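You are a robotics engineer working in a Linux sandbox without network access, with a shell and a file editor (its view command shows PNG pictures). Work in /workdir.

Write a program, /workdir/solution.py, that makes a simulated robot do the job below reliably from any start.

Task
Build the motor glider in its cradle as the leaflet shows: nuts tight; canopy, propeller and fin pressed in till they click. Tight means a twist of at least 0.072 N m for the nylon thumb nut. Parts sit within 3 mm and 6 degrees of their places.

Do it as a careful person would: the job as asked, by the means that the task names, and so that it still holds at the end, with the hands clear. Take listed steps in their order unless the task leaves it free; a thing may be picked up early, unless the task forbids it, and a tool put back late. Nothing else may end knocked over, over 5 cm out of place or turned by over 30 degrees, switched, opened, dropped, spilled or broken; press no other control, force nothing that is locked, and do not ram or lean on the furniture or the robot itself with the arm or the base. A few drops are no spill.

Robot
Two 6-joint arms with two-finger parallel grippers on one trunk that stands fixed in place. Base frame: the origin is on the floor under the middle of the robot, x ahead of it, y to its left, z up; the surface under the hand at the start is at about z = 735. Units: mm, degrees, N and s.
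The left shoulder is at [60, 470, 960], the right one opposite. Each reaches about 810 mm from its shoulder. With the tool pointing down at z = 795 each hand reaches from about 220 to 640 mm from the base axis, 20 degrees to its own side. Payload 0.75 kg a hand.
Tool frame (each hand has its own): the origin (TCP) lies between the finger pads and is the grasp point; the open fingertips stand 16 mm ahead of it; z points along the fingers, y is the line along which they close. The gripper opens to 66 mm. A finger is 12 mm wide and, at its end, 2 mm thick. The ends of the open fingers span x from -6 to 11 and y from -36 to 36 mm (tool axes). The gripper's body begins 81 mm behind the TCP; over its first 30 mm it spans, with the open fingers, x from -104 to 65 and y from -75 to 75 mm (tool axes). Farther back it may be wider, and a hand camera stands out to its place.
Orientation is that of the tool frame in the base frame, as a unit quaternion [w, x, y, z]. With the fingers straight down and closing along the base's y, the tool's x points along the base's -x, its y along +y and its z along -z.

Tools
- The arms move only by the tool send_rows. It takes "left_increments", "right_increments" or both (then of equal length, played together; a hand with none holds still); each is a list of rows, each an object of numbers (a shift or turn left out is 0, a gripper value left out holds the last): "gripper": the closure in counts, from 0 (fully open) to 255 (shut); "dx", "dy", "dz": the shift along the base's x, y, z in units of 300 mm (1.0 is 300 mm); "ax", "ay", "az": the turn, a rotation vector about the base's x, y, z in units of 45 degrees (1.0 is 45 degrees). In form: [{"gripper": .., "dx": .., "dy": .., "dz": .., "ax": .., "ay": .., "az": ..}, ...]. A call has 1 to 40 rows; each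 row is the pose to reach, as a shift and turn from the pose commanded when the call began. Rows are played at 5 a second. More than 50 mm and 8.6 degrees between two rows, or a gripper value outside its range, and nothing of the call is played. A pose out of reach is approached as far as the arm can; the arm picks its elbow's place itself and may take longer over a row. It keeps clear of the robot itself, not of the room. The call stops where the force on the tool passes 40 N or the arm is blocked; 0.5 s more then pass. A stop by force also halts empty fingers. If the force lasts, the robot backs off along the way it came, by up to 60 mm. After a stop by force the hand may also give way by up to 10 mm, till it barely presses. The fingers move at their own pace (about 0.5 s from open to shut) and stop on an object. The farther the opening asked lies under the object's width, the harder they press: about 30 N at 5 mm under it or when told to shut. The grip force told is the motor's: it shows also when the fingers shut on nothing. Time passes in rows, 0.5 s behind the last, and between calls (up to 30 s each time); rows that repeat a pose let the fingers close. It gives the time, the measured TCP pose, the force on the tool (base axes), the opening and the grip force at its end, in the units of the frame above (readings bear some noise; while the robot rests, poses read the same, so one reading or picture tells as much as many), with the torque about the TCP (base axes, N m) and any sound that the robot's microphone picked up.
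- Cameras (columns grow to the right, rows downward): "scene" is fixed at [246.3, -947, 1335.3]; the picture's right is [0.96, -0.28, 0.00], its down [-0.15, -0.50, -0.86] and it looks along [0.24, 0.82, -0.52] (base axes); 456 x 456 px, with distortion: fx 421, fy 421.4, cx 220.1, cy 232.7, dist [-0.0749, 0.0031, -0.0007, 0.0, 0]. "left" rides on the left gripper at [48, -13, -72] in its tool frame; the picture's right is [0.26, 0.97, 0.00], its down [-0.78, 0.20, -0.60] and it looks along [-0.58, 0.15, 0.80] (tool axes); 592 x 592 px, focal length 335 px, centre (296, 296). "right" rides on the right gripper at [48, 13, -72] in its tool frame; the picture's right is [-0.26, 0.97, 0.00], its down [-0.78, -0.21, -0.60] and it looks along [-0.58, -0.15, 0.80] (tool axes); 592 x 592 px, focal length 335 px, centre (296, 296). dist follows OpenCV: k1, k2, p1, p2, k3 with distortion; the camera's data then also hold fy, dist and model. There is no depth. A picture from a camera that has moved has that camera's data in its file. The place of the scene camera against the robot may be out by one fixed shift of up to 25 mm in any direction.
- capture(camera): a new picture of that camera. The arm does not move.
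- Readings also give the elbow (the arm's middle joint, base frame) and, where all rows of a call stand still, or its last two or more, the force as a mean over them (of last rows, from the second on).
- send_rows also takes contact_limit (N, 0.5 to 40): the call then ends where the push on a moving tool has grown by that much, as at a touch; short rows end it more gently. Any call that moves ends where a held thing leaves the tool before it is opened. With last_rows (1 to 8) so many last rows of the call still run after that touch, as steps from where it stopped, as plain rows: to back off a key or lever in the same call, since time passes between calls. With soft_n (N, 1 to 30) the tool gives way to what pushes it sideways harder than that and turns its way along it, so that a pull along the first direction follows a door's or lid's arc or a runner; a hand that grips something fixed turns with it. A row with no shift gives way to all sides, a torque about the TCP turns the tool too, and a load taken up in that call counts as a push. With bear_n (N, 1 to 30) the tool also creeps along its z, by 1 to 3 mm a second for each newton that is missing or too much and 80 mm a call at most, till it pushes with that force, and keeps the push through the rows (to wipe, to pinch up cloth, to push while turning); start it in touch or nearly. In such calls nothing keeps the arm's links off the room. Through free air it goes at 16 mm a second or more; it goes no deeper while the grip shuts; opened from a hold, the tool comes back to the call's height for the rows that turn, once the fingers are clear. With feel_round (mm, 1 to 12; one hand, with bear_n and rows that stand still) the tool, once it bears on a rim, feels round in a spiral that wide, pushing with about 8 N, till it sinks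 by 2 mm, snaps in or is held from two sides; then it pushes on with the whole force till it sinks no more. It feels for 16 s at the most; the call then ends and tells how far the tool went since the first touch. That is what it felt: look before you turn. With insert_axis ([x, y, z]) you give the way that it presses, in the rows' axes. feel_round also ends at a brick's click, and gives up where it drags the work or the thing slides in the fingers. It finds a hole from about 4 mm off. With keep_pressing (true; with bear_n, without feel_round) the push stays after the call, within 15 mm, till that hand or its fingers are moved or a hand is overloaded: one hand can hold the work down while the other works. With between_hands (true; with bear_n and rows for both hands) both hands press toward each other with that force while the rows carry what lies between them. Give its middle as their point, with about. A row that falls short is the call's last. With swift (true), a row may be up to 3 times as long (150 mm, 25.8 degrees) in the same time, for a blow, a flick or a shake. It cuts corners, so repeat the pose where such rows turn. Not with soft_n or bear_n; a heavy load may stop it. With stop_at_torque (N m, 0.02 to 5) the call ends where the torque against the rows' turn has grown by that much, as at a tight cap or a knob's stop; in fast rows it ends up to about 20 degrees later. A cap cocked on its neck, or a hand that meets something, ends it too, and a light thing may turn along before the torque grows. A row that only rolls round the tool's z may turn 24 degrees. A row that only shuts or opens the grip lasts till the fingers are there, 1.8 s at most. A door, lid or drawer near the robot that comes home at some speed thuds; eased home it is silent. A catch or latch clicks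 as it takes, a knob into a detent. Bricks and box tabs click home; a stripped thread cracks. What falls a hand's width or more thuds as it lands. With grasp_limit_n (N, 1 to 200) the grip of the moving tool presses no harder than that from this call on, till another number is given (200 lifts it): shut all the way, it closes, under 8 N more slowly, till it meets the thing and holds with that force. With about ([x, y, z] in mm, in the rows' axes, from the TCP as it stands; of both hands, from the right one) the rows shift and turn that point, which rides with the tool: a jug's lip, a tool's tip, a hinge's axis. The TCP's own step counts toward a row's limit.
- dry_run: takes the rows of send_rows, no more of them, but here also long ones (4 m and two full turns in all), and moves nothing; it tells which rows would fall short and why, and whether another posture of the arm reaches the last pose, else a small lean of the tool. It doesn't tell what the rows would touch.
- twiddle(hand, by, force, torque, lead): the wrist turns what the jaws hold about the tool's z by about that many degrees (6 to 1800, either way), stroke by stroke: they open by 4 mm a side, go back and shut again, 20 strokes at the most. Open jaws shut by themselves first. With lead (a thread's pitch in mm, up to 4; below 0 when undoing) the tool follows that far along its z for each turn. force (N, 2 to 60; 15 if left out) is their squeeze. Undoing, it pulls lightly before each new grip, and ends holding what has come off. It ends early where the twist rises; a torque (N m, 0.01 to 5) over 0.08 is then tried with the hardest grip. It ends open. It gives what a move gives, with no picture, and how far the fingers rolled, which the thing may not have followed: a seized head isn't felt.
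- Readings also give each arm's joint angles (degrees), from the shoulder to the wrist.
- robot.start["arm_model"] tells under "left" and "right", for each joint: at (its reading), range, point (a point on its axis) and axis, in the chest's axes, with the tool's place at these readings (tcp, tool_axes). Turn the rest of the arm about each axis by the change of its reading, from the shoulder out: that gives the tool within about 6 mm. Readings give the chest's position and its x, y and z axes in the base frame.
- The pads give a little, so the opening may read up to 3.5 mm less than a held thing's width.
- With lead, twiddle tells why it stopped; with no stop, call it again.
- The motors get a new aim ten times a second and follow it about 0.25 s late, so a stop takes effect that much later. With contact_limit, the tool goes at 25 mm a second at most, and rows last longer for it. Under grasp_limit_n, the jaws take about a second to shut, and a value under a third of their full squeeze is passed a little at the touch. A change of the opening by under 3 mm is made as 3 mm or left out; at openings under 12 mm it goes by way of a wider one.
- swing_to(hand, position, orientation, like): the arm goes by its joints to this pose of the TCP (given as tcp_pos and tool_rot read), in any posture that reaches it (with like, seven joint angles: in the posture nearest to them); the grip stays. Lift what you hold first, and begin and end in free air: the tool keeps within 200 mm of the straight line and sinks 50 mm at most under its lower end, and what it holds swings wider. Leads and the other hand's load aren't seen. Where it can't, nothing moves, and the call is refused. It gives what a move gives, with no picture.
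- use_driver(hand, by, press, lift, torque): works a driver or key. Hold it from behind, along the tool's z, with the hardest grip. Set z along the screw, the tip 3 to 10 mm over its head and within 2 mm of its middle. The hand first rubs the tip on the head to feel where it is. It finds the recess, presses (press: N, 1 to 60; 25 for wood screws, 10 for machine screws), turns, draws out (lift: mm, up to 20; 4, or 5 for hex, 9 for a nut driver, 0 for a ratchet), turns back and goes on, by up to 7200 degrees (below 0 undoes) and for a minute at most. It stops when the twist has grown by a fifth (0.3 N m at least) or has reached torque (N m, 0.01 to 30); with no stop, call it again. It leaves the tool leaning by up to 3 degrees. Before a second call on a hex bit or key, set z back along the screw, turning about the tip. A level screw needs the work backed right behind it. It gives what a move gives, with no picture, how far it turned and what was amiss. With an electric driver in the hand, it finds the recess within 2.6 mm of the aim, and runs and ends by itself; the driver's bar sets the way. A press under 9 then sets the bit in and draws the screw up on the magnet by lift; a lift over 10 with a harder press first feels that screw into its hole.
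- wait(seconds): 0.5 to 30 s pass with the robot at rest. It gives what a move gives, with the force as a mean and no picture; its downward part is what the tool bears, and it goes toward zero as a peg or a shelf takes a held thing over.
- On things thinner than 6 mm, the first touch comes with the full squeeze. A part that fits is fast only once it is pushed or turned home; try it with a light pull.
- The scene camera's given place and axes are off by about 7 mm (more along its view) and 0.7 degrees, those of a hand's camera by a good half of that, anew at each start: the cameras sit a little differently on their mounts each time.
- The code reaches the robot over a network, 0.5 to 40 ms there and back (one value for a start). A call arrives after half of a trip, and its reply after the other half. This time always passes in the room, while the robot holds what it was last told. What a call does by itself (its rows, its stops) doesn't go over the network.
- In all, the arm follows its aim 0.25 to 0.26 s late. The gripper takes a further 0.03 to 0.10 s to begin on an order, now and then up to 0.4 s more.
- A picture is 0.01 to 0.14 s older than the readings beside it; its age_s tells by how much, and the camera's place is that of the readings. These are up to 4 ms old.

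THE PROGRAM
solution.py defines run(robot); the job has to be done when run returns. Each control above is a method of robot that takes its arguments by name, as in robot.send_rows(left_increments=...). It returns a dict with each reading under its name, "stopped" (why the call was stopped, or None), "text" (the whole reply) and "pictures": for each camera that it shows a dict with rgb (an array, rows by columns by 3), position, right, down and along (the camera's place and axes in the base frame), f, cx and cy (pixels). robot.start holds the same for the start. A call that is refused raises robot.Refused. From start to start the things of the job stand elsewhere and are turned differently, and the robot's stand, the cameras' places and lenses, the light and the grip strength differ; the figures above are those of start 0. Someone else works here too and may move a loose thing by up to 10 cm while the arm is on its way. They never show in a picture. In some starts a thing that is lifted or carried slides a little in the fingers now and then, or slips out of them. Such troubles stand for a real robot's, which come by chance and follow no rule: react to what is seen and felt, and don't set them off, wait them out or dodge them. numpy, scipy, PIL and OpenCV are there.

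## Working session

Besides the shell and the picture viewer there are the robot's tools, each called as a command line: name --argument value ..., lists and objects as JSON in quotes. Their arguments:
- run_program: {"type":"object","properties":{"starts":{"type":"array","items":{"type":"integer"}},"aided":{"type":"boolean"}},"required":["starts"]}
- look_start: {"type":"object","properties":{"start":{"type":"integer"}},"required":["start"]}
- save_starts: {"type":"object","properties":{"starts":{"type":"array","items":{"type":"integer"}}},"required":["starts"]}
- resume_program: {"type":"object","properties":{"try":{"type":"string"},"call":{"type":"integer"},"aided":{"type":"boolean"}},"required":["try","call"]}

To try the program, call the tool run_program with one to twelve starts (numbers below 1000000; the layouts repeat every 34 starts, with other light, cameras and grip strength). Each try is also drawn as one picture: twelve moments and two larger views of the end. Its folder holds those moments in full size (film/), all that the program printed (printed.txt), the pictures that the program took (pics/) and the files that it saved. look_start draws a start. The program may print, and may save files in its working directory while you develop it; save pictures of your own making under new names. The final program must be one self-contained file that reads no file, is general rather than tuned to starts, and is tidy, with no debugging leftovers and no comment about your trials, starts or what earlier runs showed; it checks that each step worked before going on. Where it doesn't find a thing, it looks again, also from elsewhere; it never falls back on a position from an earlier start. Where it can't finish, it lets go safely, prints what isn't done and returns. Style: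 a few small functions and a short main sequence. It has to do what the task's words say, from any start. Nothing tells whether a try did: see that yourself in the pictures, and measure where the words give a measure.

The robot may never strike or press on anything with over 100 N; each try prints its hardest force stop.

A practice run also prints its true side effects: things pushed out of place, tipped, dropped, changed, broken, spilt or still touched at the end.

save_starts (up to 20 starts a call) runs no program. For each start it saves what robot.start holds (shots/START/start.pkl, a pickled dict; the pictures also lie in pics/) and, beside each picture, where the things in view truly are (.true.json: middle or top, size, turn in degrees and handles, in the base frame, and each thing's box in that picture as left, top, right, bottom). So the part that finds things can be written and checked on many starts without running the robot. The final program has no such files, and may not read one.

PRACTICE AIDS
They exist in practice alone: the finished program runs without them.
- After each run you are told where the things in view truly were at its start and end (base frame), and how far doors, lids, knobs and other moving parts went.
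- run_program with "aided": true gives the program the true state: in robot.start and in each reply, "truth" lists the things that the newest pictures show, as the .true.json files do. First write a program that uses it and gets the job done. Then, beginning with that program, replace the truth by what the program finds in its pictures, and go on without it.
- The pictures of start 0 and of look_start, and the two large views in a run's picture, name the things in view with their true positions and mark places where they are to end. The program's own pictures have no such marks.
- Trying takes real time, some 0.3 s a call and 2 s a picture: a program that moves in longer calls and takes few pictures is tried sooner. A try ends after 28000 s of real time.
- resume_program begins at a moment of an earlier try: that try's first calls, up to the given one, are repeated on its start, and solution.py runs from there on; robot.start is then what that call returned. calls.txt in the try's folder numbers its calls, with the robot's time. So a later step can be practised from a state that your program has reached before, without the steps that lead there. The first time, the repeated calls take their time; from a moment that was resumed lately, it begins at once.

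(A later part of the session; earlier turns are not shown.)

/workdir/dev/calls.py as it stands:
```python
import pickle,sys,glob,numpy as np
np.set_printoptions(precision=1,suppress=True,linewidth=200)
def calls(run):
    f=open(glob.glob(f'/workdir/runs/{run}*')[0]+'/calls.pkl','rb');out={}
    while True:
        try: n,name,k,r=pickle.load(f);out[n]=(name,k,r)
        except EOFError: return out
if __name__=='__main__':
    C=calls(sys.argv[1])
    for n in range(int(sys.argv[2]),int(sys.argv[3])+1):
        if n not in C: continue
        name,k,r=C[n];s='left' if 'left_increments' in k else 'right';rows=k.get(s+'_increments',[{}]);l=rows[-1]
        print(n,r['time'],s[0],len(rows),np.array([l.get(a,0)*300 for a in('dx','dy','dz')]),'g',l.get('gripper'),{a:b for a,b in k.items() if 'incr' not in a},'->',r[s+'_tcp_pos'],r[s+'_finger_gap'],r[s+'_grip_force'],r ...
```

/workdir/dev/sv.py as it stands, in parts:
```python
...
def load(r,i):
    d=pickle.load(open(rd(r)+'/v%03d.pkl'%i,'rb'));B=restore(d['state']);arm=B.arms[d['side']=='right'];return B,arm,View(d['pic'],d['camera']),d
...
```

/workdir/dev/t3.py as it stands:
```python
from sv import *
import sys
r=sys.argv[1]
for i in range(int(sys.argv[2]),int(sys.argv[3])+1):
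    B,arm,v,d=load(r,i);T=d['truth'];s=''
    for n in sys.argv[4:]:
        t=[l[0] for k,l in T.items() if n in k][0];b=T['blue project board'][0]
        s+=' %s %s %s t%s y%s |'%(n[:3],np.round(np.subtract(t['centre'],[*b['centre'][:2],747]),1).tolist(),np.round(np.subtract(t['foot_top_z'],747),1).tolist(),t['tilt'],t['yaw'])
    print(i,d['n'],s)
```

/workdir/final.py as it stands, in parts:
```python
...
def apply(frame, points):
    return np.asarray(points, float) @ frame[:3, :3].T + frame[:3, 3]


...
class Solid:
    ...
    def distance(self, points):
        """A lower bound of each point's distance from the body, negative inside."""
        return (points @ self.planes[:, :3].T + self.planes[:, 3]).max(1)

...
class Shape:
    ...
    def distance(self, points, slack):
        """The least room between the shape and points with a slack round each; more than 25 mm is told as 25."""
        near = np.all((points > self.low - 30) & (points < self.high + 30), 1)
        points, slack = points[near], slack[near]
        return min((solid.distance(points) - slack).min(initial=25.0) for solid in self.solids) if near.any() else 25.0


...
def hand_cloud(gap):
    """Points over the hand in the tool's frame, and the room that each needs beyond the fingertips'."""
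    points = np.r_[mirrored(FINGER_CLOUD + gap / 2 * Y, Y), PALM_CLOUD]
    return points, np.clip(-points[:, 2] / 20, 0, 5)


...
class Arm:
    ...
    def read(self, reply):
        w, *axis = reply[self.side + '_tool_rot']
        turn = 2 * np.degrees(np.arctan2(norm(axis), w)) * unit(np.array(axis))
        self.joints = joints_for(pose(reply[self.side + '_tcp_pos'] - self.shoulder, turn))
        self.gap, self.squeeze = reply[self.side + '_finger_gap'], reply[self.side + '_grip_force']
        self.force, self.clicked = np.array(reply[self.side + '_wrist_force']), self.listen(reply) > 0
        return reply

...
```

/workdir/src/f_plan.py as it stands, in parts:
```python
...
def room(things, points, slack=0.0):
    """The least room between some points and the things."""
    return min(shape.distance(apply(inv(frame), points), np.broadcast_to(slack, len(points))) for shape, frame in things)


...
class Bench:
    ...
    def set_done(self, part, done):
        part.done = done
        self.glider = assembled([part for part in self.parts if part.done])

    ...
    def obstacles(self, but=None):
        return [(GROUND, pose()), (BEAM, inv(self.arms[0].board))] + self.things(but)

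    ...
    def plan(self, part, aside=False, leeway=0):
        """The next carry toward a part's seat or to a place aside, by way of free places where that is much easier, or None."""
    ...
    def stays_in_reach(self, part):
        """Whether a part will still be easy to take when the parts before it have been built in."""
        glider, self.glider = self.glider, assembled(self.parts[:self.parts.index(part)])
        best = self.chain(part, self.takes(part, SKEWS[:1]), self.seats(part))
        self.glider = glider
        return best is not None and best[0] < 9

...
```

run_program --starts '[0,34,68,6,40,74]' --aided true

```text
start 0: the program ran to its end; ended at 106 s after 51 calls; force stops 0; side effects: none; picture: runs/050_start0/film.png
truly, at the start (base frame, mm): slim battery middle [461.0, 189.0, 757.0], turned 68.0 degrees; glider receiver middle [589.0, 348.0, 757.0], turned 80.0 degrees; tail servo middle [394.0, -507.0, 760.0], turned 123.0 degrees; tail servo middle [346.0, -396.0, 760.0], turned 98.0 degrees; glider wing middle [340.0, -70.0, 769.0], turned 0.0 degrees; glider tailplane middle [475.0, -354.0, 759.0], turned -90.0 degrees; glider canopy middle [532.0, -7.0, 759.0], turned -123.0 degrees; nylon thumb nut middle [519.0, -125.0, 753.0], turned 34.0 degrees; nylon thumb nut middle [557.0, -115.0, 753.0], turned -164.0 degrees; glider fin middle [555.0, -458.0, 789.0], turned -90.0 degrees; glider propeller middle [457.0, 311.0, 768.0], turned -180.0 degrees; glider fuselage middle [470.0, -74.0, 815.0], turned -90.0 degrees; blue project board middle [455.0, -70.0, 771.0], turned -90.0 degrees
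truly, at the end (base frame, mm): slim battery middle [461.0, 189.0, 757.0], turned 68.0 degrees; glider receiver middle [589.0, 348.0, 757.0], turned 80.0 degrees; tail servo middle [394.0, -507.0, 760.0], turned 123.0 degrees; tail servo middle [346.0, -396.0, 760.0], turned 98.0 degrees; glider wing middle [366.0, -97.0, 787.0], turned -111.0 degrees; glider tailplane middle [475.0, -354.0, 759.0], turned -90.0 degrees; glider canopy middle [532.0, -7.0, 759.0], turned -123.0 degrees; nylon thumb nut middle [519.0, -125.0, 753.0], turned 34.0 degrees; nylon thumb nut middle [557.0, -115.0, 753.0], turned -164.0 degrees; glider fin middle [555.0, -458.0, 789.0], turned -90.0 degrees; glider propeller middle [457.0, 311.0, 768.0], turned -180.0 degrees; glider fuselage middle [470.0, -63.0, 815.0], turned -90.0 degrees; blue project board middle [455.0, -70.0, 771.0], turned -90.0 degrees; racing drone middle [408.0, 731.0, 963.0], turned -2.0 degrees

start 34: the program ran to its end; ended at 250 s after 100 calls; force stops 0; side effects: gl nut1 is still touched; picture: runs/050_start34/film.png
truly, at the start (base frame, mm): slim battery middle [461.0, 189.0, 757.0], turned 68.0 degrees; glider receiver middle [589.0, 348.0, 757.0], turned 80.0 degrees; tail servo middle [394.0, -507.0, 760.0], turned 123.0 degrees; tail servo middle [346.0, -396.0, 760.0], turned 98.0 degrees; glider wing middle [340.0, -70.0, 769.0], turned 0.0 degrees; glider tailplane middle [475.0, -354.0, 759.0], turned -90.0 degrees; glider canopy middle [532.0, -7.0, 759.0], turned -123.0 degrees; nylon thumb nut middle [519.0, -125.0, 753.0], turned 34.0 degrees; nylon thumb nut middle [557.0, -115.0, 753.0], turned -164.0 degrees; glider fin middle [555.0, -458.0, 789.0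], turned -90.0 degrees; glider propeller middle [457.0, 311.0, 768.0], turned -180.0 degrees; glider fuselage middle [470.0, -74.0, 815.0], turned -90.0 degrees; blue project board middle [455.0, -70.0, 771.0], turned -90.0 degrees
truly, at the end (base frame, mm): slim battery middle [461.0, 189.0, 757.0], turned 68.0 degrees; glider receiver middle [589.0, 348.0, 757.0], turned 80.0 degrees; tail servo middle [394.0, -507.0, 760.0], turned 123.0 degrees; tail servo middle [346.0, -396.0, 760.0], turned 98.0 degrees; glider wing middle [470.0, -40.0, 837.0], turned -90.0 degrees; glider tailplane middle [475.0, -355.0, 759.0], turned -90.0 degrees; glider canopy middle [532.0, -7.0, 759.0], turned -123.0 degrees; nylon thumb nut middle [519.0, -125.0, 753.0], turned 34.0 degrees; nylon thumb nut middle [476.0, -8.0, 843.0], turned -169.0 degrees; glider fin middle [555.0, -458.0, 789.0], turned -90.0 degrees; glider propeller middle [457.0, 311.0, 768.0], turned -180.0 degrees; glider fuselage middle [470.0, -72.0, 815.0], turned -90.0 degrees; blue project board middle [455.0, -70.0, 771.0], turned -90.0 degrees; carbon arm middle [199.0, 634.0, 952.0], turned 3.0 degrees; racing drone middle [408.0, 731.0, 963.0], turned -2.0 degrees; drone prop middle [710.0, 664.0, 953.0], turned 1.0 degrees

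start 68: the program ran to its end; ended at 206 s after 81 calls; force stops 0; side effects: none; picture: runs/050_start68/film.png
truly, at the start (base frame, mm): slim battery middle [461.0, 189.0, 757.0], turned 68.0 degrees; glider receiver middle [589.0, 348.0, 757.0], turned 80.0 degrees; tail servo middle [394.0, -507.0, 760.0], turned 123.0 degrees; tail servo middle [346.0, -396.0, 760.0], turned 98.0 degrees; glider wing middle [340.0, -70.0, 769.0], turned 0.0 degrees; glider tailplane middle [475.0, -354.0, 759.0], turned -90.0 degrees; glider canopy middle [532.0, -7.0, 759.0], turned -123.0 degrees; nylon thumb nut middle [557.0, -115.0, 753.0], turned -164.0 degrees; glider fin middle [555.0, -458.0, 789.0], turned -90.0 degrees; glider propeller middle [457.0, 311.0, 768.0], turned -180.0 degrees; glider fuselage middle [470.0, -74.0, 815.0], turned -90.0 degrees; blue project board middle [455.0, -70.0, 771.0], turned -90.0 degrees
truly, at the end (base frame, mm): slim battery middle [461.0, 189.0, 757.0], turned 68.0 degrees; glider receiver middle [589.0, 348.0, 757.0], turned 80.0 degrees; tail servo middle [394.0, -507.0, 760.0], turned 123.0 degrees; tail servo middle [346.0, -396.0, 760.0], turned 98.0 degrees; glider wing middle [471.0, -40.0, 837.0], turned -90.0 degrees; glider tailplane middle [475.0, -354.0, 759.0], turned -90.0 degrees; glider canopy middle [532.0, -7.0, 759.0], turned -123.0 degrees; nylon thumb nut middle [471.0, -19.0, 845.0], turned -45.0 degrees; glider fin middle [555.0, -458.0, 789.0], turned -90.0 degrees; glider propeller middle [457.0, 311.0, 768.0], turned -180.0 degrees; glider fuselage middle [471.0, -72.0, 815.0], turned -90.0 degrees; blue project board middle [455.0, -70.0, 771.0], turned -90.0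 degrees; carbon arm middle [199.0, 634.0, 952.0], turned 3.0 degrees

start 6: the program ran to its end; ended at 605 s after 352 calls; force stops 0; side effects: none; picture: runs/050_start6/film.png
truly, at the start (base frame, mm): slim battery middle [423.0, 212.0, 757.0], turned -67.0 degrees; glider receiver middle [529.0, 69.0, 757.0], turned -49.0 degrees; tail servo middle [407.0, -199.0, 760.0], turned -68.0 degrees; tail servo middle [312.0, -448.0, 760.0], turned 48.0 degrees; glider wing middle [340.0, -70.0, 769.0], turned 0.0 degrees; glider tailplane middle [475.0, -354.0, 759.0], turned -90.0 degrees; glider canopy middle [519.0, 189.0, 759.0], turned 94.0 degrees; nylon thumb nut middle [557.0, 301.0, 753.0], turned -88.0 degrees; glider fin middle [555.0, -458.0, 789.0], turned -90.0 degrees; glider propeller middle [457.0, 311.0, 768.0], turned -180.0 degrees; glider fuselage middle [470.0, -74.0, 815.0], turned -90.0 degrees; blue project board middle [455.0, -70.0, 771.0], turned -90.0 degrees
truly, at the end (base frame, mm): glider receiver middle [529.0, 69.0, 757.0], turned -49.0 degrees; tail servo middle [407.0, -199.0, 760.0], turned -68.0 degrees; tail servo middle [312.0, -448.0, 760.0], turned 48.0 degrees; glider wing middle [472.0, 10.0, 836.0], turned -89.0 degrees; glider tailplane middle [475.0, -355.0, 759.0], turned -90.0 degrees; glider canopy middle [519.0, 189.0, 759.0], turned 93.0 degrees; nylon thumb nut middle [471.0, 30.0, 842.0], turned 69.0 degrees; glider fin middle [555.0, -458.0, 789.0], turned -90.0 degrees; glider propeller middle [456.0, 261.0, 760.0], turned 156.0 degrees; glider fuselage middle [472.0, -23.0, 814.0], turned -89.0 degrees; blue project board middle [455.0, -70.0, 771.0], turned -90.0 degrees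; carbon arm middle [199.0, 634.0, 952.0], turned 3.0 degrees; racing drone middle [408.0, 731.0, 963.0], turned -2.0 degrees

start 40: the program ran to its end; ended at 256 s after 88 calls; force stops 0; side effects: none; picture: runs/050_start40/film.png
truly, at the start (base frame, mm): slim battery middle [423.0, 212.0, 757.0], turned -67.0 degrees; glider receiver middle [529.0, 69.0, 757.0], turned -49.0 degrees; tail servo middle [407.0, -199.0, 760.0], turned -68.0 degrees; tail servo middle [312.0, -448.0, 760.0], turned 48.0 degrees; glider wing middle [340.0, -70.0, 769.0], turned 0.0 degrees; glider tailplane middle [475.0, -354.0, 759.0], turned -90.0 degrees; glider canopy middle [519.0, 189.0, 759.0], turned 94.0 degrees; nylon thumb nut middle [557.0, 301.0, 753.0], turned -88.0 degrees; nylon thumb nut middle [518.0, -25.0, 753.0], turned -137.0 degrees; glider fin middle [555.0, -458.0, 789.0], turned -90.0 degrees; glider propeller middle [457.0, 311.0, 768.0], turned -180.0 degrees; glider fuselage middle [470.0, -74.0, 815.0], turned -90.0 degrees; blue project board middle [455.0, -70.0, 771.0], turned -90.0 degrees
truly, at the end (base frame, mm): slim battery middle [423.0, 212.0, 757.0], turned -67.0 degrees; glider receiver middle [529.0, 69.0, 757.0], turned -49.0 degrees; tail servo middle [407.0, -199.0, 760.0], turned -68.0 degrees; tail servo middle [312.0, -448.0, 760.0], turned 48.0 degrees; glider wing middle [470.0, -35.0, 837.0], turned -90.0 degrees; glider tailplane middle [475.0, -355.0, 759.0], turned -90.0 degrees; glider canopy middle [519.0, 189.0, 759.0], turned 93.0 degrees; nylon thumb nut middle [471.0, -13.0, 845.0], turned -114.0 degrees; nylon thumb nut middle [518.0, -25.0, 753.0], turned -137.0 degrees;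 glider fin middle [555.0, -458.0, 789.0], turned -90.0 degrees; glider propeller middle [457.0, 310.0, 768.0], turned -180.0 degrees; glider fuselage middle [471.0, -67.0, 815.0], turned -90.0 degrees; blue project board middle [455.0, -70.0, 771.0], turned -90.0 degrees; carbon arm middle [199.0, 634.0, 952.0], turned 3.0 degrees; drone prop middle [596.0, 659.0, 953.0], turned -7.0 degrees; racing drone middle [408.0, 731.0, 963.0], turned -2.0 degrees

start 74: the program ran to its end; ended at 621 s after 338 calls; force stops 0; side effects: none; picture: runs/050_start74/film.png
truly, at the start (base frame, mm): slim battery middle [423.0, 212.0, 757.0], turned -67.0 degrees; glider receiver middle [529.0, 69.0, 757.0], turned -49.0 degrees; tail servo middle [407.0, -199.0, 760.0], turned -68.0 degrees; tail servo middle [312.0, -448.0, 760.0], turned 48.0 degrees; glider wing middle [340.0, -70.0, 769.0], turned 0.0 degrees; glider tailplane middle [475.0, -354.0, 759.0], turned -90.0 degrees; glider canopy middle [519.0, 189.0, 759.0], turned 94.0 degrees; nylon thumb nut middle [557.0, 301.0, 753.0], turned -88.0 degrees; glider fin middle [555.0, -458.0, 789.0], turned -90.0 degrees; glider propeller middle [457.0, 311.0, 768.0], turned -180.0 degrees; glider fuselage middle [470.0, -74.0, 815.0], turned -90.0 degrees; blue project board middle [455.0, -70.0, 771.0], turned -90.0 degrees
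truly, at the end (base frame, mm): slim battery middle [423.0, 212.0, 757.0], turned -67.0 degrees; glider receiver middle [529.0, 69.0, 757.0], turned -49.0 degrees; tail servo middle [407.0, -199.0, 760.0], turned -68.0 degrees; tail servo middle [312.0, -448.0, 760.0], turned 48.0 degrees; glider wing middle [470.0, -25.0, 837.0], turned -90.0 degrees; glider tailplane middle [475.0, -355.0, 759.0], turned -90.0 degrees; glider canopy middle [519.0, 189.0, 759.0], turned 93.0 degrees; nylon thumb nut middle [471.0, -4.0, 842.0], turned -72.0 degrees; glider fin middle [555.0, -458.0, 789.0], turned -90.0 degrees; glider propeller middle [457.0, 310.0, 768.0], turned -180.0 degrees; glider fuselage middle [471.0, -57.0, 815.0], turned -90.0 degrees; blue project board middle [455.0, -70.0, 771.0], turned -90.0 degrees
```

```bash
cd /workdir; for s in 0 6 74 34 68 40; do echo "== $s"; grep -E "PAR|LIGHT|BACK|FIRM|STOPPED| TW |AGAIN|crack" runs/050_start$s/log.txt | cut -d' ' -f2,4- | cut -c1-220; done
```

```text
== 0
106s STOPPED the wing is not seen in its seat
== 6
156s PAR 3 own 10.19 46.12 [ 3. -0.76 18.65]
168s LIGHT 218.00 218.00 (84.0, 847.0, 0) 15.20 9.70 [-2.57 0.82 14.16]
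180s LIGHT 190.00 408.00 (-106.0, 845.0, 0) 13.60 0.70 [-4.57 -1.52 11.51]
202s AGAIN
214s LIGHT 220.00 628.00 (34.0, 847.0, 0) 15.40 9.40 [-0.78 -0.13 13.7 ]
227s LIGHT 198.00 826.00 (-164.0, 845.0, 0) 14.00 5.10 [-3.34 -2.26 13.23]
241s LIGHT 249.00 1075.00 (-53.0, 846.0, 0) 15.40 11.30 [-2.1 -0.38 14.41]
254s LIGHT 230.00 1305.00 (77.0, 844.0, 0) 15.40 13.10 [-1.57 -0.32 11.98]
258s LIGHT 26.00 1331.00 (51.0, 844.0, 0) 10.80 32.80 [ 1.42 -0.61 14.15]
276s AGAIN
288s LIGHT 198.00 1529.00 (-147.0, 843.0, 0) 15.40 11.20 [-3.33 0.55 12.1 ]
301s LIGHT 225.00 1754.00 (-12.0, 843.0, 0) 15.60 12.40 [-0.22 -1.27 13.23]
314s LIGHT 256.00 2010.00 (92.0, 843.0, 0) 15.60 11.70 [-1.14 -0.82 13.74]
319s FIRM 0.06 STOP 4 3.00 2013.00 (89.0, 842.0, 0) 0.003 14.30 32.50
326s FIRM 0.09 pass 36 39.00 2052.00 (50.0, 842.0, 0) 0.059 14.50 32.70
331s FIRM 0.06 pass 36 -24.00 2028.00 (74.0, 843.0, 17) 0.023 0.00 22.40
337s FIRM 0.06 pass 36 0.00 2028.00 (74.0, 843.0, 18) -0.018 0.00 25.70
342s FIRM 0.06 pass 36 0.00 2028.00 (74.0, 842.0, 20) 0.018 0.00 25.80
348s FIRM 0.06 pass 35 0.00 2028.00 (74.0, 842.0, 21) 0.001 0.00 26.10
354s FIRM 0.06 pass 36 0.00 2028.00 (74.0, 842.0, 21) 0.036 0.00 25.80
359s FIRM 0.06 pass 36 0.00 2028.00 (74.0, 842.0, 22) 0.029 0.00 26.60
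365s FIRM 0.06 pass 36 0.00 2028.00 (74.0, 842.0, 22) 0.031 0.00 25.80
370s FIRM 0.06 pass 36 0.00 2028.00 (74.0, 842.0, 22) -0.000 0.00 26.00
375s FIRM 0.06 pass 36 0.00 2028.00 (74.0, 842.0, 22) 0.029 0.00 25.60
381s FIRM 0.06 pass 35 0.00 2028.00 (74.0, 842.0, 22) -0.010 0.00 25.70
386s FIRM 0.06 pass 36 6.00 2034.00 (68.0, 842.0, 23) 0.010 0.00 25.90
391s FIRM 0.06 pass 33 0.00 2034.00 (68.0, 842.0, 23) 0.059 0.00 25.50
397s FIRM 0.06 pass 36 0.00 2034.00 (68.0, 842.0, 23) 0.040 0.00 26.30
401s FIRM 0.06 pass 66 0.00 2034.00 (68.0, 842.0, 22) 0.040 0.00 25.50
405s FIRM 0.06 pass 47 0.00 2034.00 (68.0, 842.0, 22) 0.010 0.00 25.90
410s FIRM 0.06 pass 40 0.00 2034.00 (68.0, 842.0, 23) -0.010 0.00 25.50
415s FIRM 0.06 pass 36 0.00 2034.00 (68.0, 842.0, 23) -0.009 0.00 26.50
419s FIRM 0.06 pass 52 0.00 2034.00 (68.0, 842.0, 25) 0.050 0.00 25.90
423s FIRM 0.06 pass 39 0.00 2034.00 (68.0, 842.0, 25) 0.020 0.00 25.70
428s FIRM 0.06 pass 18 0.00 2034.00 (68.0, 842.0, 25) -0.010 0.00 25.50
433s FIRM 0.06 pass 36 0.00 2034.00 (68.0, 842.0, 25) 0.011 0.00 26.10
437s FIRM 0.06 pass 0 0.00 2034.00 (68.0, 842.0, 25) -0.039 0.00 25.60
443s FIRM 0.06 pass 36 0.00 2034.00 (68.0, 841.0, 27) 0.031 0.00 25.50
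447s FIRM 0.06 pass 0 0.00 2034.00 (68.0, 842.0, 27) 0.009 0.00 25.90
452s FIRM 0.06 pass 36 -1.00 2033.00 (69.0, 841.0, 40) 0.039 0.00 25.30
456s FIRM 0.06 pass 3 0.00 2033.00 (69.0, 842.0, 40) 0.024 0.00 25.50
462s FIRM 0.06 pass 36 0.00 2033.00 (69.0, 842.0, 49) 0.033 0.00 25.70
467s FIRM 0.06 pass 30 0.00 2033.00 (69.0, 842.0, 50) 0.011 0.00 25.90
472s FIRM 0.06 pass 36 0.00 2033.00 (69.0, 842.0, 50) 0.061 0.00 25.80
476s FIRM 0.06 pass 63 0.00 2033.00 (69.0, 842.0, 50) 0.014 0.00 25.80
481s FIRM 0.06 pass 43 0.00 2033.00 (69.0, 842.0, 51) 0.041 0.00 25.60
485s FIRM 0.06 pass 3 0.00 2033.00 (69.0, 842.0, 51) -0.014 0.00 26.30
490s FIRM 0.06 pass 36 0.00 2033.00 (69.0, 842.0, 51) 0.043 0.00 25.90
494s FIRM 0.06 pass 0 0.00 2033.00 (69.0, 842.0, 51) -0.008 0.00 25.90
499s FIRM 0.06 pass 35 0.00 2033.00 (69.0, 842.0, 51) 0.035 0.00 25.50
503s FIRM 0.06 pass 71 0.00 2033.00 (69.0, 842.0, 51) -0.001 0.00 25.70
507s FIRM 0.06 pass 48 0.00 2033.00 (69.0, 842.0, 51) 0.003 0.00 25.80
512s FIRM 0.06 pass 18 0.00 2033.00 (69.0, 842.0, 51) 0.043 0.00 26.40
517s FIRM 0.06 pass 36 0.00 2033.00 (69.0, 842.0, 51) 0.071 0.00 26.00
521s FIRM 0.06 pass 40 0.00 2033.00 (69.0, 842.0, 51) 0.056 0.00 25.90
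525s FIRM 0.06 pass 46 0.00 2033.00 (69.0, 842.0, 51) -0.015 0.00 26.10
531s FIRM 0.06 pass 36 0.00 2033.00 (69.0, 842.0, 51) 0.041 0.00 25.50
535s FIRM 0.06 pass 56 0.00 2033.00 (69.0, 842.0, 51) 0.023 0.00 25.80
540s FIRM 0.06 pass 33 0.00 2033.00 (69.0, 842.0, 51) 0.064 0.00 26.40
545s FIRM 0.06 pass 36 0.00 2033.00 (69.0, 842.0, 51) 0.009 0.00 26.30
550s FIRM 0.06 pass 36 0.00 2033.00 (69.0, 842.0, 51) 0.054 0.00 25.80
554s FIRM 0.06 pass 68 0.00 2033.00 (69.0, 842.0, 51) 0.063 0.00 25.90
558s FIRM 0.06 pass 43 0.00 2033.00 (69.0, 842.0, 51) 0.022 0.00 25.70
564s FIRM 0.06 pass 36 0.00 2033.00 (69.0, 842.0, 51) 0.030 0.00 25.70
568s FIRM 0.06 pass 48 0.00 2033.00 (69.0, 842.0, 51) 0.053 0.00 26.10
572s FIRM 0.06 pass 12 0.00 2033.00 (69.0, 842.0, 51) 0.012 0.00 26.00
578s FIRM 0.06 pass 36 0.00 2033.00 (69.0, 842.0, 51) 0.011 0.00 25.40
582s FIRM 0.06 pass 44 0.00 2033.00 (69.0, 842.0, 51) 0.043 0.00 25.90
587s FIRM 0.06 pass 30 0.00 2033.00 (69.0, 842.0, 51) 0.033 0.00 26.00
592s FIRM 0.06 pass 36 0.00 2033.00 (69.0, 842.0, 51) 0.038 0.00 25.80
596s FIRM 0.06 pass 54 0.00 2033.00 (69.0, 842.0, 51) 0.080 0.00 25.60
600s FIRM 0.06 pass 49 0.00 2033.00 (69.0, 842.0, 51) 0.000 0.00 25.70
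605s FIRM 0.06 pass 44 0.00 2033.00 (69.0, 842.0, 51) 0.022 0.00 25.60
== 74
163s PAR 2 own 10.05 45.89 [ 1.92 -0.33 18.6 ]
176s LIGHT 231.00 231.00 (85.0, 847.0, 0) 15.00 11.60 [-5.71 -0.12 15.21]
190s LIGHT 182.00 413.00 (-97.0, 846.0, 0) 15.50 14.60 [-2.59 -1.42 13.59]
204s LIGHT 223.00 636.00 (40.0, 845.0, 0) 15.40 14.00 [-3.94 -0.87 13.83]
218s LIGHT 173.00 809.00 (-133.0, 845.0, 0) 13.40 0.10 [-6.01 -1.94 14. ]
232s AGAIN
245s LIGHT 247.00 1056.00 (-20.0, 844.0, 0) 15.00 8.30 [-4.51 -0.37 12.75]
258s LIGHT 247.00 1303.00 (93.0, 844.0, 0) 14.60 6.40 [-3.62 -0.77 11.64]
272s AGAIN
286s LIGHT 240.00 1543.00 (-147.0, 843.0, 0) 15.50 12.30 [-3.23 0.36 13.24]
297s LIGHT 104.00 1647.00 (109.0, 843.0, 4) 13.60 0.30 [-0.07 0.53 14.04]
319s AGAIN
328s LIGHT 144.00 1791.00 (-35.0, 843.0, 0) 11.20 0.00 [ 3.68 0.91 22.51]
346s AGAIN
360s LIGHT 247.00 2038.00 (78.0, 844.0, 0) 15.40 11.50 [-0.71 -0.36 15.68]
364s FIRM 0.06 STOP 9 0.00 2038.00 (78.0, 842.0, 0) -0.021 14.10 29.10
370s FIRM 0.09 pass 36 32.00 2070.00 (46.0, 842.0, 0) 0.031 14.60 28.50
376s FIRM 0.06 pass 36 37.00 2107.00 (9.0, 842.0, 0) 0.067 13.90 28.70
383s FIRM 0.06 pass 36 46.00 2153.00 (-37.0, 842.0, 0) 0.096 13.90 29.10
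389s FIRM 0.06 STOP 31 36.00 2189.00 (-73.0, 842.0, 0) -0.016 13.90 28.80
395s FIRM 0.09 pass 36 0.00 2189.00 (-73.0, 843.0, 5) 0.013 0.00 22.20
400s FIRM 0.06 pass 36 0.00 2189.00 (-73.0, 843.0, 5) 0.028 0.00 22.20
407s FIRM 0.06 pass 36 0.00 2189.00 (-73.0, 843.0, 5) 0.007 0.00 23.00
412s FIRM 0.06 pass 36 0.00 2189.00 (-73.0, 843.0, 5) 0.021 0.00 21.90
417s FIRM 0.06 pass 36 0.00 2189.00 (-73.0, 843.0, 5) 0.049 0.00 22.70
423s FIRM 0.06 pass 36 0.00 2189.00 (-73.0, 843.0, 5) 0.010 0.00 23.30
428s FIRM 0.06 pass 36 0.00 2189.00 (-73.0, 843.0, 4) 0.048 0.00 22.50
434s FIRM 0.06 pass 36 -1.00 2188.00 (-72.0, 842.0, 4) 0.038 0.00 22.70
439s FIRM 0.06 stopped in row 3 (right hand): the held thing left 13 0.00 2188.00 (-72.0, 843.0, 1) 0.020 0.00 22.50
444s FIRM 0.06 pass 36 0.00 2188.00 (-72.0, 843.0, 1) 0.039 0.00 23.20
448s FIRM 0.06 pass 9 0.00 2188.00 (-72.0, 843.0, 1) -0.020 0.00 22.60
454s FIRM 0.06 pass 36 0.00 2188.00 (-72.0, 843.0, 1) 0.001 0.00 22.80
458s FIRM 0.06 pass 40 0.00 2188.00 (-72.0, 843.0, 11) 0.010 0.00 22.90
464s FIRM 0.06 pass 36 0.00 2188.00 (-72.0, 842.0, 11) 0.050 0.00 23.10
467s FIRM 0.06 pass 57 0.00 2188.00 (-72.0, 842.0, 11) 0.030 0.00 22.60
472s FIRM 0.06 pass 55 0.00 2188.00 (-72.0, 842.0, 12) -0.000 0.00 23.00
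476s FIRM 0.06 pass 40 0.00 2188.00 (-72.0, 842.0, 12) 0.011 0.00 22.70
480s FIRM 0.06 pass 42 0.00 2188.00 (-72.0, 842.0, 12) 0.031 0.00 23.10
484s FIRM 0.06 pass 50 0.00 2188.00 (-72.0, 842.0, 13) 0.011 0.00 22.70
488s FIRM 0.06 pass 53 0.00 2188.00 (-72.0, 842.0, 13) 0.031 0.00 22.30
493s FIRM 0.06 pass 1 0.00 2188.00 (-72.0, 842.0, 13) -0.002 0.00 23.20
498s FIRM 0.06 pass 35 0.00 2188.00 (-72.0, 842.0, 13) 0.021 0.00 23.00
502s FIRM 0.06 pass 40 0.00 2188.00 (-72.0, 842.0, 13) 0.081 0.00 23.00
507s FIRM 0.06 pass 27 0.00 2188.00 (-72.0, 842.0, 13) 0.057 0.00 23.00
512s FIRM 0.06 pass 36 0.00 2188.00 (-72.0, 842.0, 13) 0.028 0.00 22.60
516s FIRM 0.06 pass 57 0.00 2188.00 (-72.0, 842.0, 13) 0.032 0.00 22.60
521s FIRM 0.06 pass 40 0.00 2188.00 (-72.0, 842.0, 13) 0.075 0.00 22.50
525s FIRM 0.06 pass 1 0.00 2188.00 (-72.0, 842.0, 13) -0.016 0.00 23.50
530s FIRM 0.06 pass 36 0.00 2188.00 (-72.0, 842.0, 13) 0.031 0.00 22.80
534s FIRM 0.06 pass 0 0.00 2188.00 (-72.0, 842.0, 13) 0.005 0.00 22.60
539s FIRM 0.06 pass 35 0.00 2188.00 (-72.0, 842.0, 13) 0.021 0.00 21.90
544s FIRM 0.06 pass 24 0.00 2188.00 (-72.0, 842.0, 13) 0.017 0.00 22.80
550s FIRM 0.06 pass 36 0.00 2188.00 (-72.0, 842.0, 13) 0.020 0.00 22.60
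555s FIRM 0.06 pass 30 0.00 2188.00 (-72.0, 842.0, 13) 0.068 0.00 22.90
561s FIRM 0.06 pass 36 0.00 2188.00 (-72.0, 842.0, 13) 0.023 0.00 23.20
565s FIRM 0.06 pass 39 0.00 2188.00 (-72.0, 842.0, 13) 0.039 0.00 22.70
569s FIRM 0.06 pass 39 0.00 2188.00 (-72.0, 842.0, 13) 0.009 0.00 22.30
574s FIRM 0.06 pass 23 0.00 2188.00 (-72.0, 842.0, 13) 0.006 0.00 22.90
580s FIRM 0.06 pass 36 0.00 2188.00 (-72.0, 842.0, 13) 0.021 0.00 22.20
584s FIRM 0.06 pass 42 0.00 2188.00 (-72.0, 842.0, 13) 0.064 0.00 23.00
589s FIRM 0.06 pass 27 0.00 2188.00 (-72.0, 842.0, 15) 0.012 0.00 22.20
594s FIRM 0.06 pass 35 0.00 2188.00 (-72.0, 842.0, 17) 0.026 0.00 22.50
599s FIRM 0.06 pass 1 0.00 2188.00 (-72.0, 842.0, 17) -0.009 0.00 22.40
604s FIRM 0.06 pass 35 0.00 2188.00 (-72.0, 842.0, 17) 0.048 0.00 22.60
608s FIRM 0.06 pass 12 0.00 2188.00 (-72.0, 842.0, 17) 0.010 0.00 22.10
614s FIRM 0.06 pass 36 0.00 2188.00 (-72.0, 842.0, 17) 0.007 0.00 22.60
619s FIRM 0.06 pass 15 0.00 2188.00 (-72.0, 842.0, 17) 0.062 0.00 22.50
621s STOPPED 
== 34
187s PAR 1 tw8 10.21 48.64 [ 0.87 -0.14 21.4 ]
206s TW 335.00 335.00 (-163.0, 847.0, 1) 0.00 14 [-8.68 -4.7 12.36]  | fingers rolled: 38.0 | strokes: 1 | stopped: the grip shut on nothing
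223s AGAIN
250s TW 6.00 341.00 (-169.0, 843.0, 2) 0.00 77 [ 0.37 -5.33 24.02]  | fingers rolled: 94.0 | strokes: 2 | stopped: the grip shut on nothing
250s STOPPED row 2 steps farther than a row can; nothing moved
== 68
164s PAR 2 tw15 9.73 48.83 [ 2.57 -0.81 20.15]
206s TW 339.00 339.00 (-45.0, 845.0, 2) 25.90 72 [ 2.31 0.98 15.84]  | fingers rolled: 330.0 | strokes: 6
206s STOPPED row 2 steps farther than a row can; nothing moved
== 40
150s PAR 1 tw15 9.61 45.62 [ 1.72 -0.37 19.08]
186s TW 118.00 118.00 (-164.0, 846.0, 0) 0.00 50 [-13.45 -0.15 12.02]  | fingers rolled: 131.0 | strokes: 3 | stopped: the grip shut on nothing
201s AGAIN
256s TW 310.00 428.00 (-114.0, 845.0, 7) 45.40 74 [-0.04 -4.66 19.15]  | fingers rolled: 330.0 | strokes: 7
256s STOPPED row 2 steps farther than a row can; nothing moved
```

```bash
cd /workdir; W=170 dev/lg 050_start0 32; cd dev; python t3.py 050_start0 12 18 wing fusel 2>&1 | tail -8
```

```text
30 v13 load wing [(76, 114), (77, 115)] [ 0.03 -0.03 0.07 0.02 0.46 -0.03]
30 v13 glider [(123, 125)] [ 0.06 0.17 0.12 -0.02 -0.03 0.01]
30 v13 offset 54.31 [2.96 0.7 0. ] [-1.97 -0.47 -0.01]
31 v13 rehearsed [ 0.34 3.83 5.34 0.6 -0.53 -0.45]
32 v13 rehearsed [-1.32 -1.86 -2.23 -0.58 0.35 -0.02]
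33 v13 rehearsed [ 0.97 2.03 2.94 0.46 -0.39 -0.13]
34 v13 rehearsed [ 0.79 0.06 0.64 -0.01 0.1 -0.1 ]
35 v14 load wing [(87, 117), (85, 117)] [ 0.04 0.05 -0.1 0. -0.34 0.01]
35 v14 glider [(143, 144)] [-0.18 0.05 0.2 -0.03 0.11 0.08]
35 v14 offset 27.58 [ 1.08 -0.29 0. ] [-0.38 0.05 -0.11]
35 v14 CHECKPOINT over8 35
36 v14 peck 1.87 [ 1.68 -2.26 0. ] [-0.8 0.1 4.7]
37 v15 load wing [(21, 114), (49, 114)] [-0.01 0.23 0.08 0.18 0.06 -0.02]
37 v15 glider [(156, 157), (156, 157)] [ 0.32 0.81 -0.86 0.05 -0.21 0.04]
37 v15 offset 15.97 [ 1.11 -3.04 0. ] [-0.06 -0.08 -0.52]
38 v15 peck 2.65 [-0.04 -0.14 0. ] [-2.5 -1.3 4.4]
39 v16 load wing [(54, 120), (92, 119)] [ 0.67 -0.09 1.48 -0.48 13.91 0.37]
39 v16 glider [(157, 157)] [ 0.84 1.6 0.05 0.12 -0.14 0.13]
39 v16 offset 21.70 [-0.44 -0.55 0. ] [14.07 -0.35 -0.08]
40 v16 peck 0.55 [-1.45 -0. 0. ] [-0.3 -0.3 3.1]
41 v16 look r no grid
41 v17 load wing [(25, 113), (99, 121)] [-0.96 -0.19 3.89 -1.04 7.79 1.78]
41 v17 glider [(122, 124)] [ 0.63 2.25 -0.65 -0.02 -0.24 0.11]
41 v17 offset 15.13 [-0.37 -1.82 0. ] [ 7.98 -0.64 -0.12]
42 v17 push 2 -9.59 [-11.25 -18.15 0. ] [ 1. -1.4 6.5]
47 v18 glider [(103, 133)] [-0.19 2.91 -0.47 0.05 0.61 0.12]
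47 v18 seated wing (0, 138) (58, 164) [-11.86 -24.63 -13.84 -7.37 -1.78 -4.35]
49 v19 glider [(61, 126), (79, 116)] [ 0.1 10.14 0.05 0.01 -0. 0.13]
49 v19 seated wing (17, 291) (29, 295) [-0.01 -0.02 -0.01 -0.04 -0.37 0.74]
51 v20 glider [(123, 218)] [ 0.1 10.31 0.13 0. -0.14 0.13]
51 v20 seated wing (4, 163) (9, 191) [ 0. -0.17 -0.11 -0.68 0.11 -0.11]
51 v20 STOPPED the wing is not seen in its seat
12 27  win [-116.0, 0.0, 22.0] [12.0, 33.0] t0 y0.0 | fus [15.0, -3.0, 68.0] [36.0, 100.0] t0 y-90.0 |
13 30  win [18.0, 29.0, 143.0] [130.0, 156.0] t3 y-90.0 | fus [15.0, -3.0, 68.0] [36.0, 100.0] t0 y-90.0 |
14 35  win [16.0, 28.0, 117.0] [105.0, 129.0] t1 y-90.0 | fus [15.0, -3.0, 68.0] [36.0, 100.0] t0 y-90.0 |
15 37  win [17.0, 26.0, 106.0] [93.0, 118.0] t3 y-91.0 | fus [16.0, -3.0, 66.0] [32.0, 99.0] t1 y-90.0 |
16 39  win [16.0, 27.0, 112.0] [92.0, 132.0] t14 y-90.0 | fus [17.0, -2.0, 67.0] [31.0, 103.0] t4 y-90.0 |
17 41  win [15.0, 30.0, 108.0] [86.0, 130.0] t8 y-89.0 | fus [17.0, -2.0, 66.0] [30.0, 101.0] t4 y-90.0 |
18 47  win [-1.0, -9.0, 95.0] [49.0, 140.0] t35 y-95.0 | fus [15.0, 4.0, 68.0] [36.0, 100.0] t0 y-90.0 |
```

```bash
cd /workdir/dev; python sv.py 049_start35 s500 22 23 24; python calls.py 049_start35 64 69
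```

```text
64 141.8 r 14 [ 62.5 -32.8  10.1] g 167 {} -> [513.0, -105.4, 885.5] 23.0 0.0 [1.1, 0.1, 0.7]  
66 145.8 r 17 [-10.3  13.4 -39.6] g None {} -> [499.9, -89.0, 849.9] 23.0 0.1 [0.4, 0.1, 1.0]  
67 149.5 r 16 [ 2.3 -2.9 -2.4] g None {} -> [502.7, -92.9, 846.6] 23.0 0.0 [-0.1, 0.0, 1.2]  
69 155.8 r 27 [ -4.    0.3 -85.3] g None {} -> [505.2, -94.0, 793.3] 23.0 0.1 [-2.5, -1.9, 5.3] stopped in row 27 (right hand): the force on the tool passed 
```

View /workdir/pics/m.png

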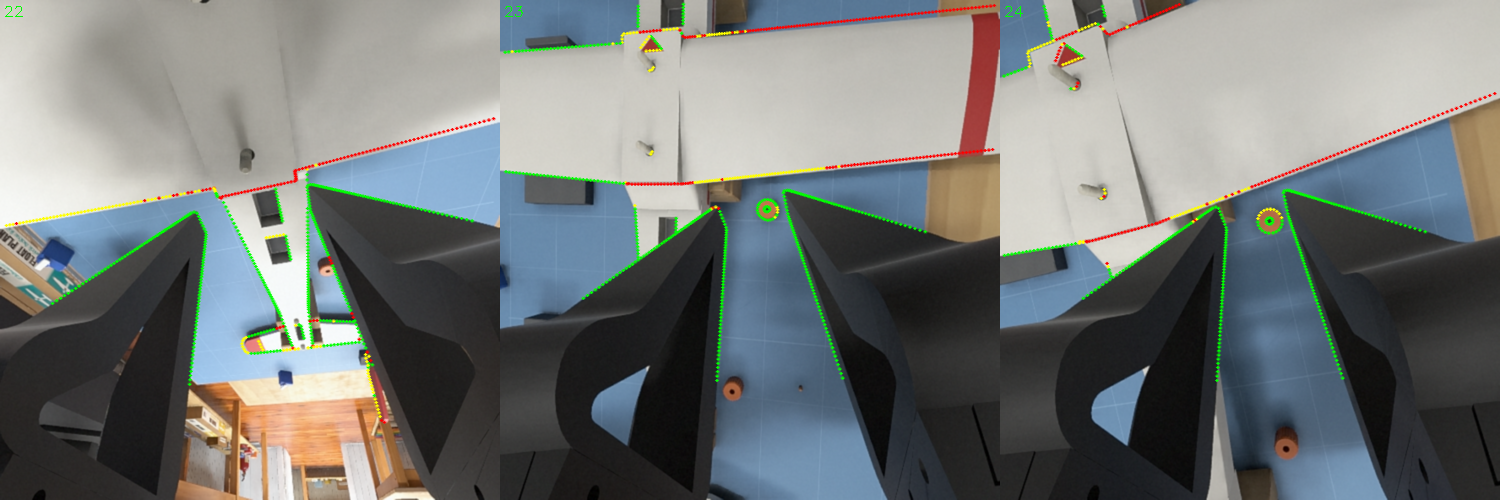

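```bash
cd /workdir/dev; cat > hit.py <<'E'
from sv import *
from calls import calls
import sys
r=sys.argv[1];B,arm,v,d=load(r,int(sys.argv[2]));C=calls(r);rep=C[int(sys.argv[3])][2]
arm.read(rep);T=arm.tool;print('tool',T[:3,3],T[:3,2],T[:3,0],'joints',arm.joints,rep[arm.side+'_wrist_force'],rep[arm.side+'_moment'],rep[arm.side+'_elbow'])
P,sl=hand_cloud(arm.gap);W=apply(T,P)
for k,(s,f) in enumerate(B.obstacles()):
    L=apply(inv(f),W);D=np.array([so.distance(L) for so in s.solids]);i,j=np.unravel_index(D.argmin(),D.shape)
    if D.min()<25: print(k,'solid',i,'%.1f'%D.min(),'tool pt',P[j],'world',W[j])
print(B.parts[9].frame[:3,3])
E
python hit.py 049_start35 24 69; grep -n "PLAN nut" ../runs/049_start35/log.txt; python -c "
from calls import *
C=calls('049_start35');print(C[69][2]['text'])"; ls ../runs/049_start35/film | head -20
```

```text
tool [ 77.1 -29.9  47.4] [ 0.2  0.6 -0.8] [0.3 0.8 0.6] joints [ 33.4  43.   84.2  42.4  30.5 109.5] [-2.5, -1.9, 5.3] [-0.71, 0.27, -0.35] [267.0, -333.0, 1139.0]
2 solid 1 8.3 tool pt [ 13.8 -24.  -10.6] world [ 56.2 -17.6  64.3]
3 solid 1 -2.2 tool pt [-21.  -37.5 -33. ] world [ 30.1 -52.4  62.2]
7 solid 0 22.9 tool pt [ -0.8 -11.5  15. ] world [ 68.7 -18.5  34.9]
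[ 73.  -16.2  -0. ]
170:63 136s v22 PLAN nut right 68 True 35.00 34.95 [15.2 49.8 89.3]
time: 155.8
left_tcp_pos: [402.0, 417.6, 1084.8]
left_tool_rot: [0.07, 0.065, 0.995, -0.006]
left_wrist_force: [0.4, 1.2, 0.1]
left_moment: [0.0, 0.0, 0.01]
left_finger_gap: 65.9
left_grip_force: 0.1
left_joint angles: [8.7, -7.8, 0.0, 94.5, -0.1, 85.3, 1.2]
left_elbow: [77.8, 467.0, 1265.1]
right_tcp_pos: [505.2, -94.0, 793.3]
right_tool_rot: [-0.171, 0.777, 0.554, 0.247]
right_wrist_force: [-2.5, -1.9, 5.3]
right_moment: [-0.71, 0.27, -0.35]
right_finger_gap: 23.0
right_grip_force: 0.1
right_joint angles: [33.4, 43.0, 0.0, 84.3, 42.5, 30.5, 109.4]
right_elbow: [267.0, -333.0, 1139.0]
right joints allow a turn about the tool's z of: [60.0, -280.0]
chest position: [-0.1, -0.1, 959.9]
chest axes: [[1.0, 0.0, 0.0002], [0.0, 1.0, 0.0], [-0.0002, 0.0, 1.0]]
stops so far: 1, the hardest at 42 N
stopped in row 27 (right hand): the force on the tool passed its limit at 42 N (the readings are from after the stop); the commanded pose is now the measured one
00_0s.png
01_10s.png
02_27s.png
03_34s.png
04_55s.png
05_67s.png
06_93s.png
07_105s.png
08_121s.png
09_128s.png
10_146s.png
11_156s.png
```

```bash
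cd /workdir/dev; cat > t9.py <<'E'
from sv import *
B,arm,v,d=load('049_start35',22);B.set_done(B.parts[8],True);p=B.parts[9]
print(p.frame[:3,3],B.stays_in_reach(p))
for lw in (0,2.5,5):
    c=B.plan(p,False,lw)
    if c:
        T=c.start@c.take;print(lw,c.arm.side,c.grip,c.gap,c.last,T[:3,3],T[:3,2],T[:3,0])
        P,sl=hand_cloud(c.gap)
        for lift in range(0,70,6): print(lift,[round(room([t],apply(T,P)+lift*Z),1) for t in B.obstacles(p)[2:4]],end='; ')
        print()
    else: print(lw,None)
E
python t9.py; grep -n -E "PLAN|keep|spotted nut" ../runs/049_start35/log.txt
```

```text
[ 72.93 -16.38   0.  ] True
0 right 41 22.5 True [ 75.97 -27.79  17.05] [-0.15  0.55 -0.82] [-0.21  0.79  0.57]
0 [np.float64(9.4), np.float64(4.1)]; 6 [np.float64(9.4), np.float64(5.1)]; 12 [np.float64(9.4), np.float64(5.1)]; 18 [np.float64(9.4), np.float64(8.8)]; 24 [np.float64(9.4), np.float64(10.1)]; 30 [np.float64(9.4), np.float64(11.5)]; 36 [np.float64(9.4), np.float64(9.9)]; 42 [np.float64(9.4), np.float64(8.8)]; 48 [np.float64(9.4), np.float64(7.2)]; 54 [np.float64(10.1), np.float64(5.6)]; 60 [np.float64(11.6), np.float64(4.5)]; 66 [np.float64(14.3), np.float64(2.8)]; 
2.5 right 62 22.5 True [ 75.23 -25.01  19.78] [-0.09  0.33 -0.94] [-0.24  0.91  0.34]
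0 [np.float64(7.9), np.float64(0.7)]; 6 [np.float64(7.9), np.float64(0.7)]; 12 [np.float64(7.9), np.float64(1.7)]; 18 [np.float64(7.9), np.float64(2.0)]; 24 [np.float64(7.9), np.float64(1.1)]; 30 [np.float64(7.9), np.float64(1.5)]; 36 [np.float64(7.9), np.float64(1.4)]; 42 [np.float64(7.9), np.float64(1.8)]; 48 [np.float64(8.3), np.float64(1.4)]; 54 [np.float64(9.7), np.float64(1.5)]; 60 [np.float64(11.6), np.float64(1.1)]; 66 [np.float64(15.4), np.float64(1.1)]; 
5 right 58 25.5 True [ 74.65 -22.82  21.15] [-0.04  0.17 -0.98] [-0.25  0.95  0.17]
0 [np.float64(5.1), np.float64(-1.7)]; 6 [np.float64(5.7), np.float64(-0.9)]; 12 [np.float64(5.7), np.float64(-0.3)]; 18 [np.float64(5.7), np.float64(0.4)]; 24 [np.float64(5.8), np.float64(0.2)]; 30 [np.float64(5.8), np.float64(-0.2)]; 36 [np.float64(6.3), np.float64(0.1)]; 42 [np.float64(6.3), np.float64(0.3)]; 48 [np.float64(7.3), np.float64(0.2)]; 54 [np.float64(8.6), np.float64(0.2)]; 60 [np.float64(11.4), np.float64(0.7)]; 66 [np.float64(16.2), np.float64(0.5)]; 
130:37 80s v14 spotted nut 1.60 [ 72.9 -16.4 6. ] [0. 0. 1.]
131:37 80s v14 PLAN wing right 4 True 0.00 0.00 [15. 28. 80.]
170:63 136s v22 PLAN nut right 68 True 35.00 34.95 [15.2 49.8 89.3]
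```

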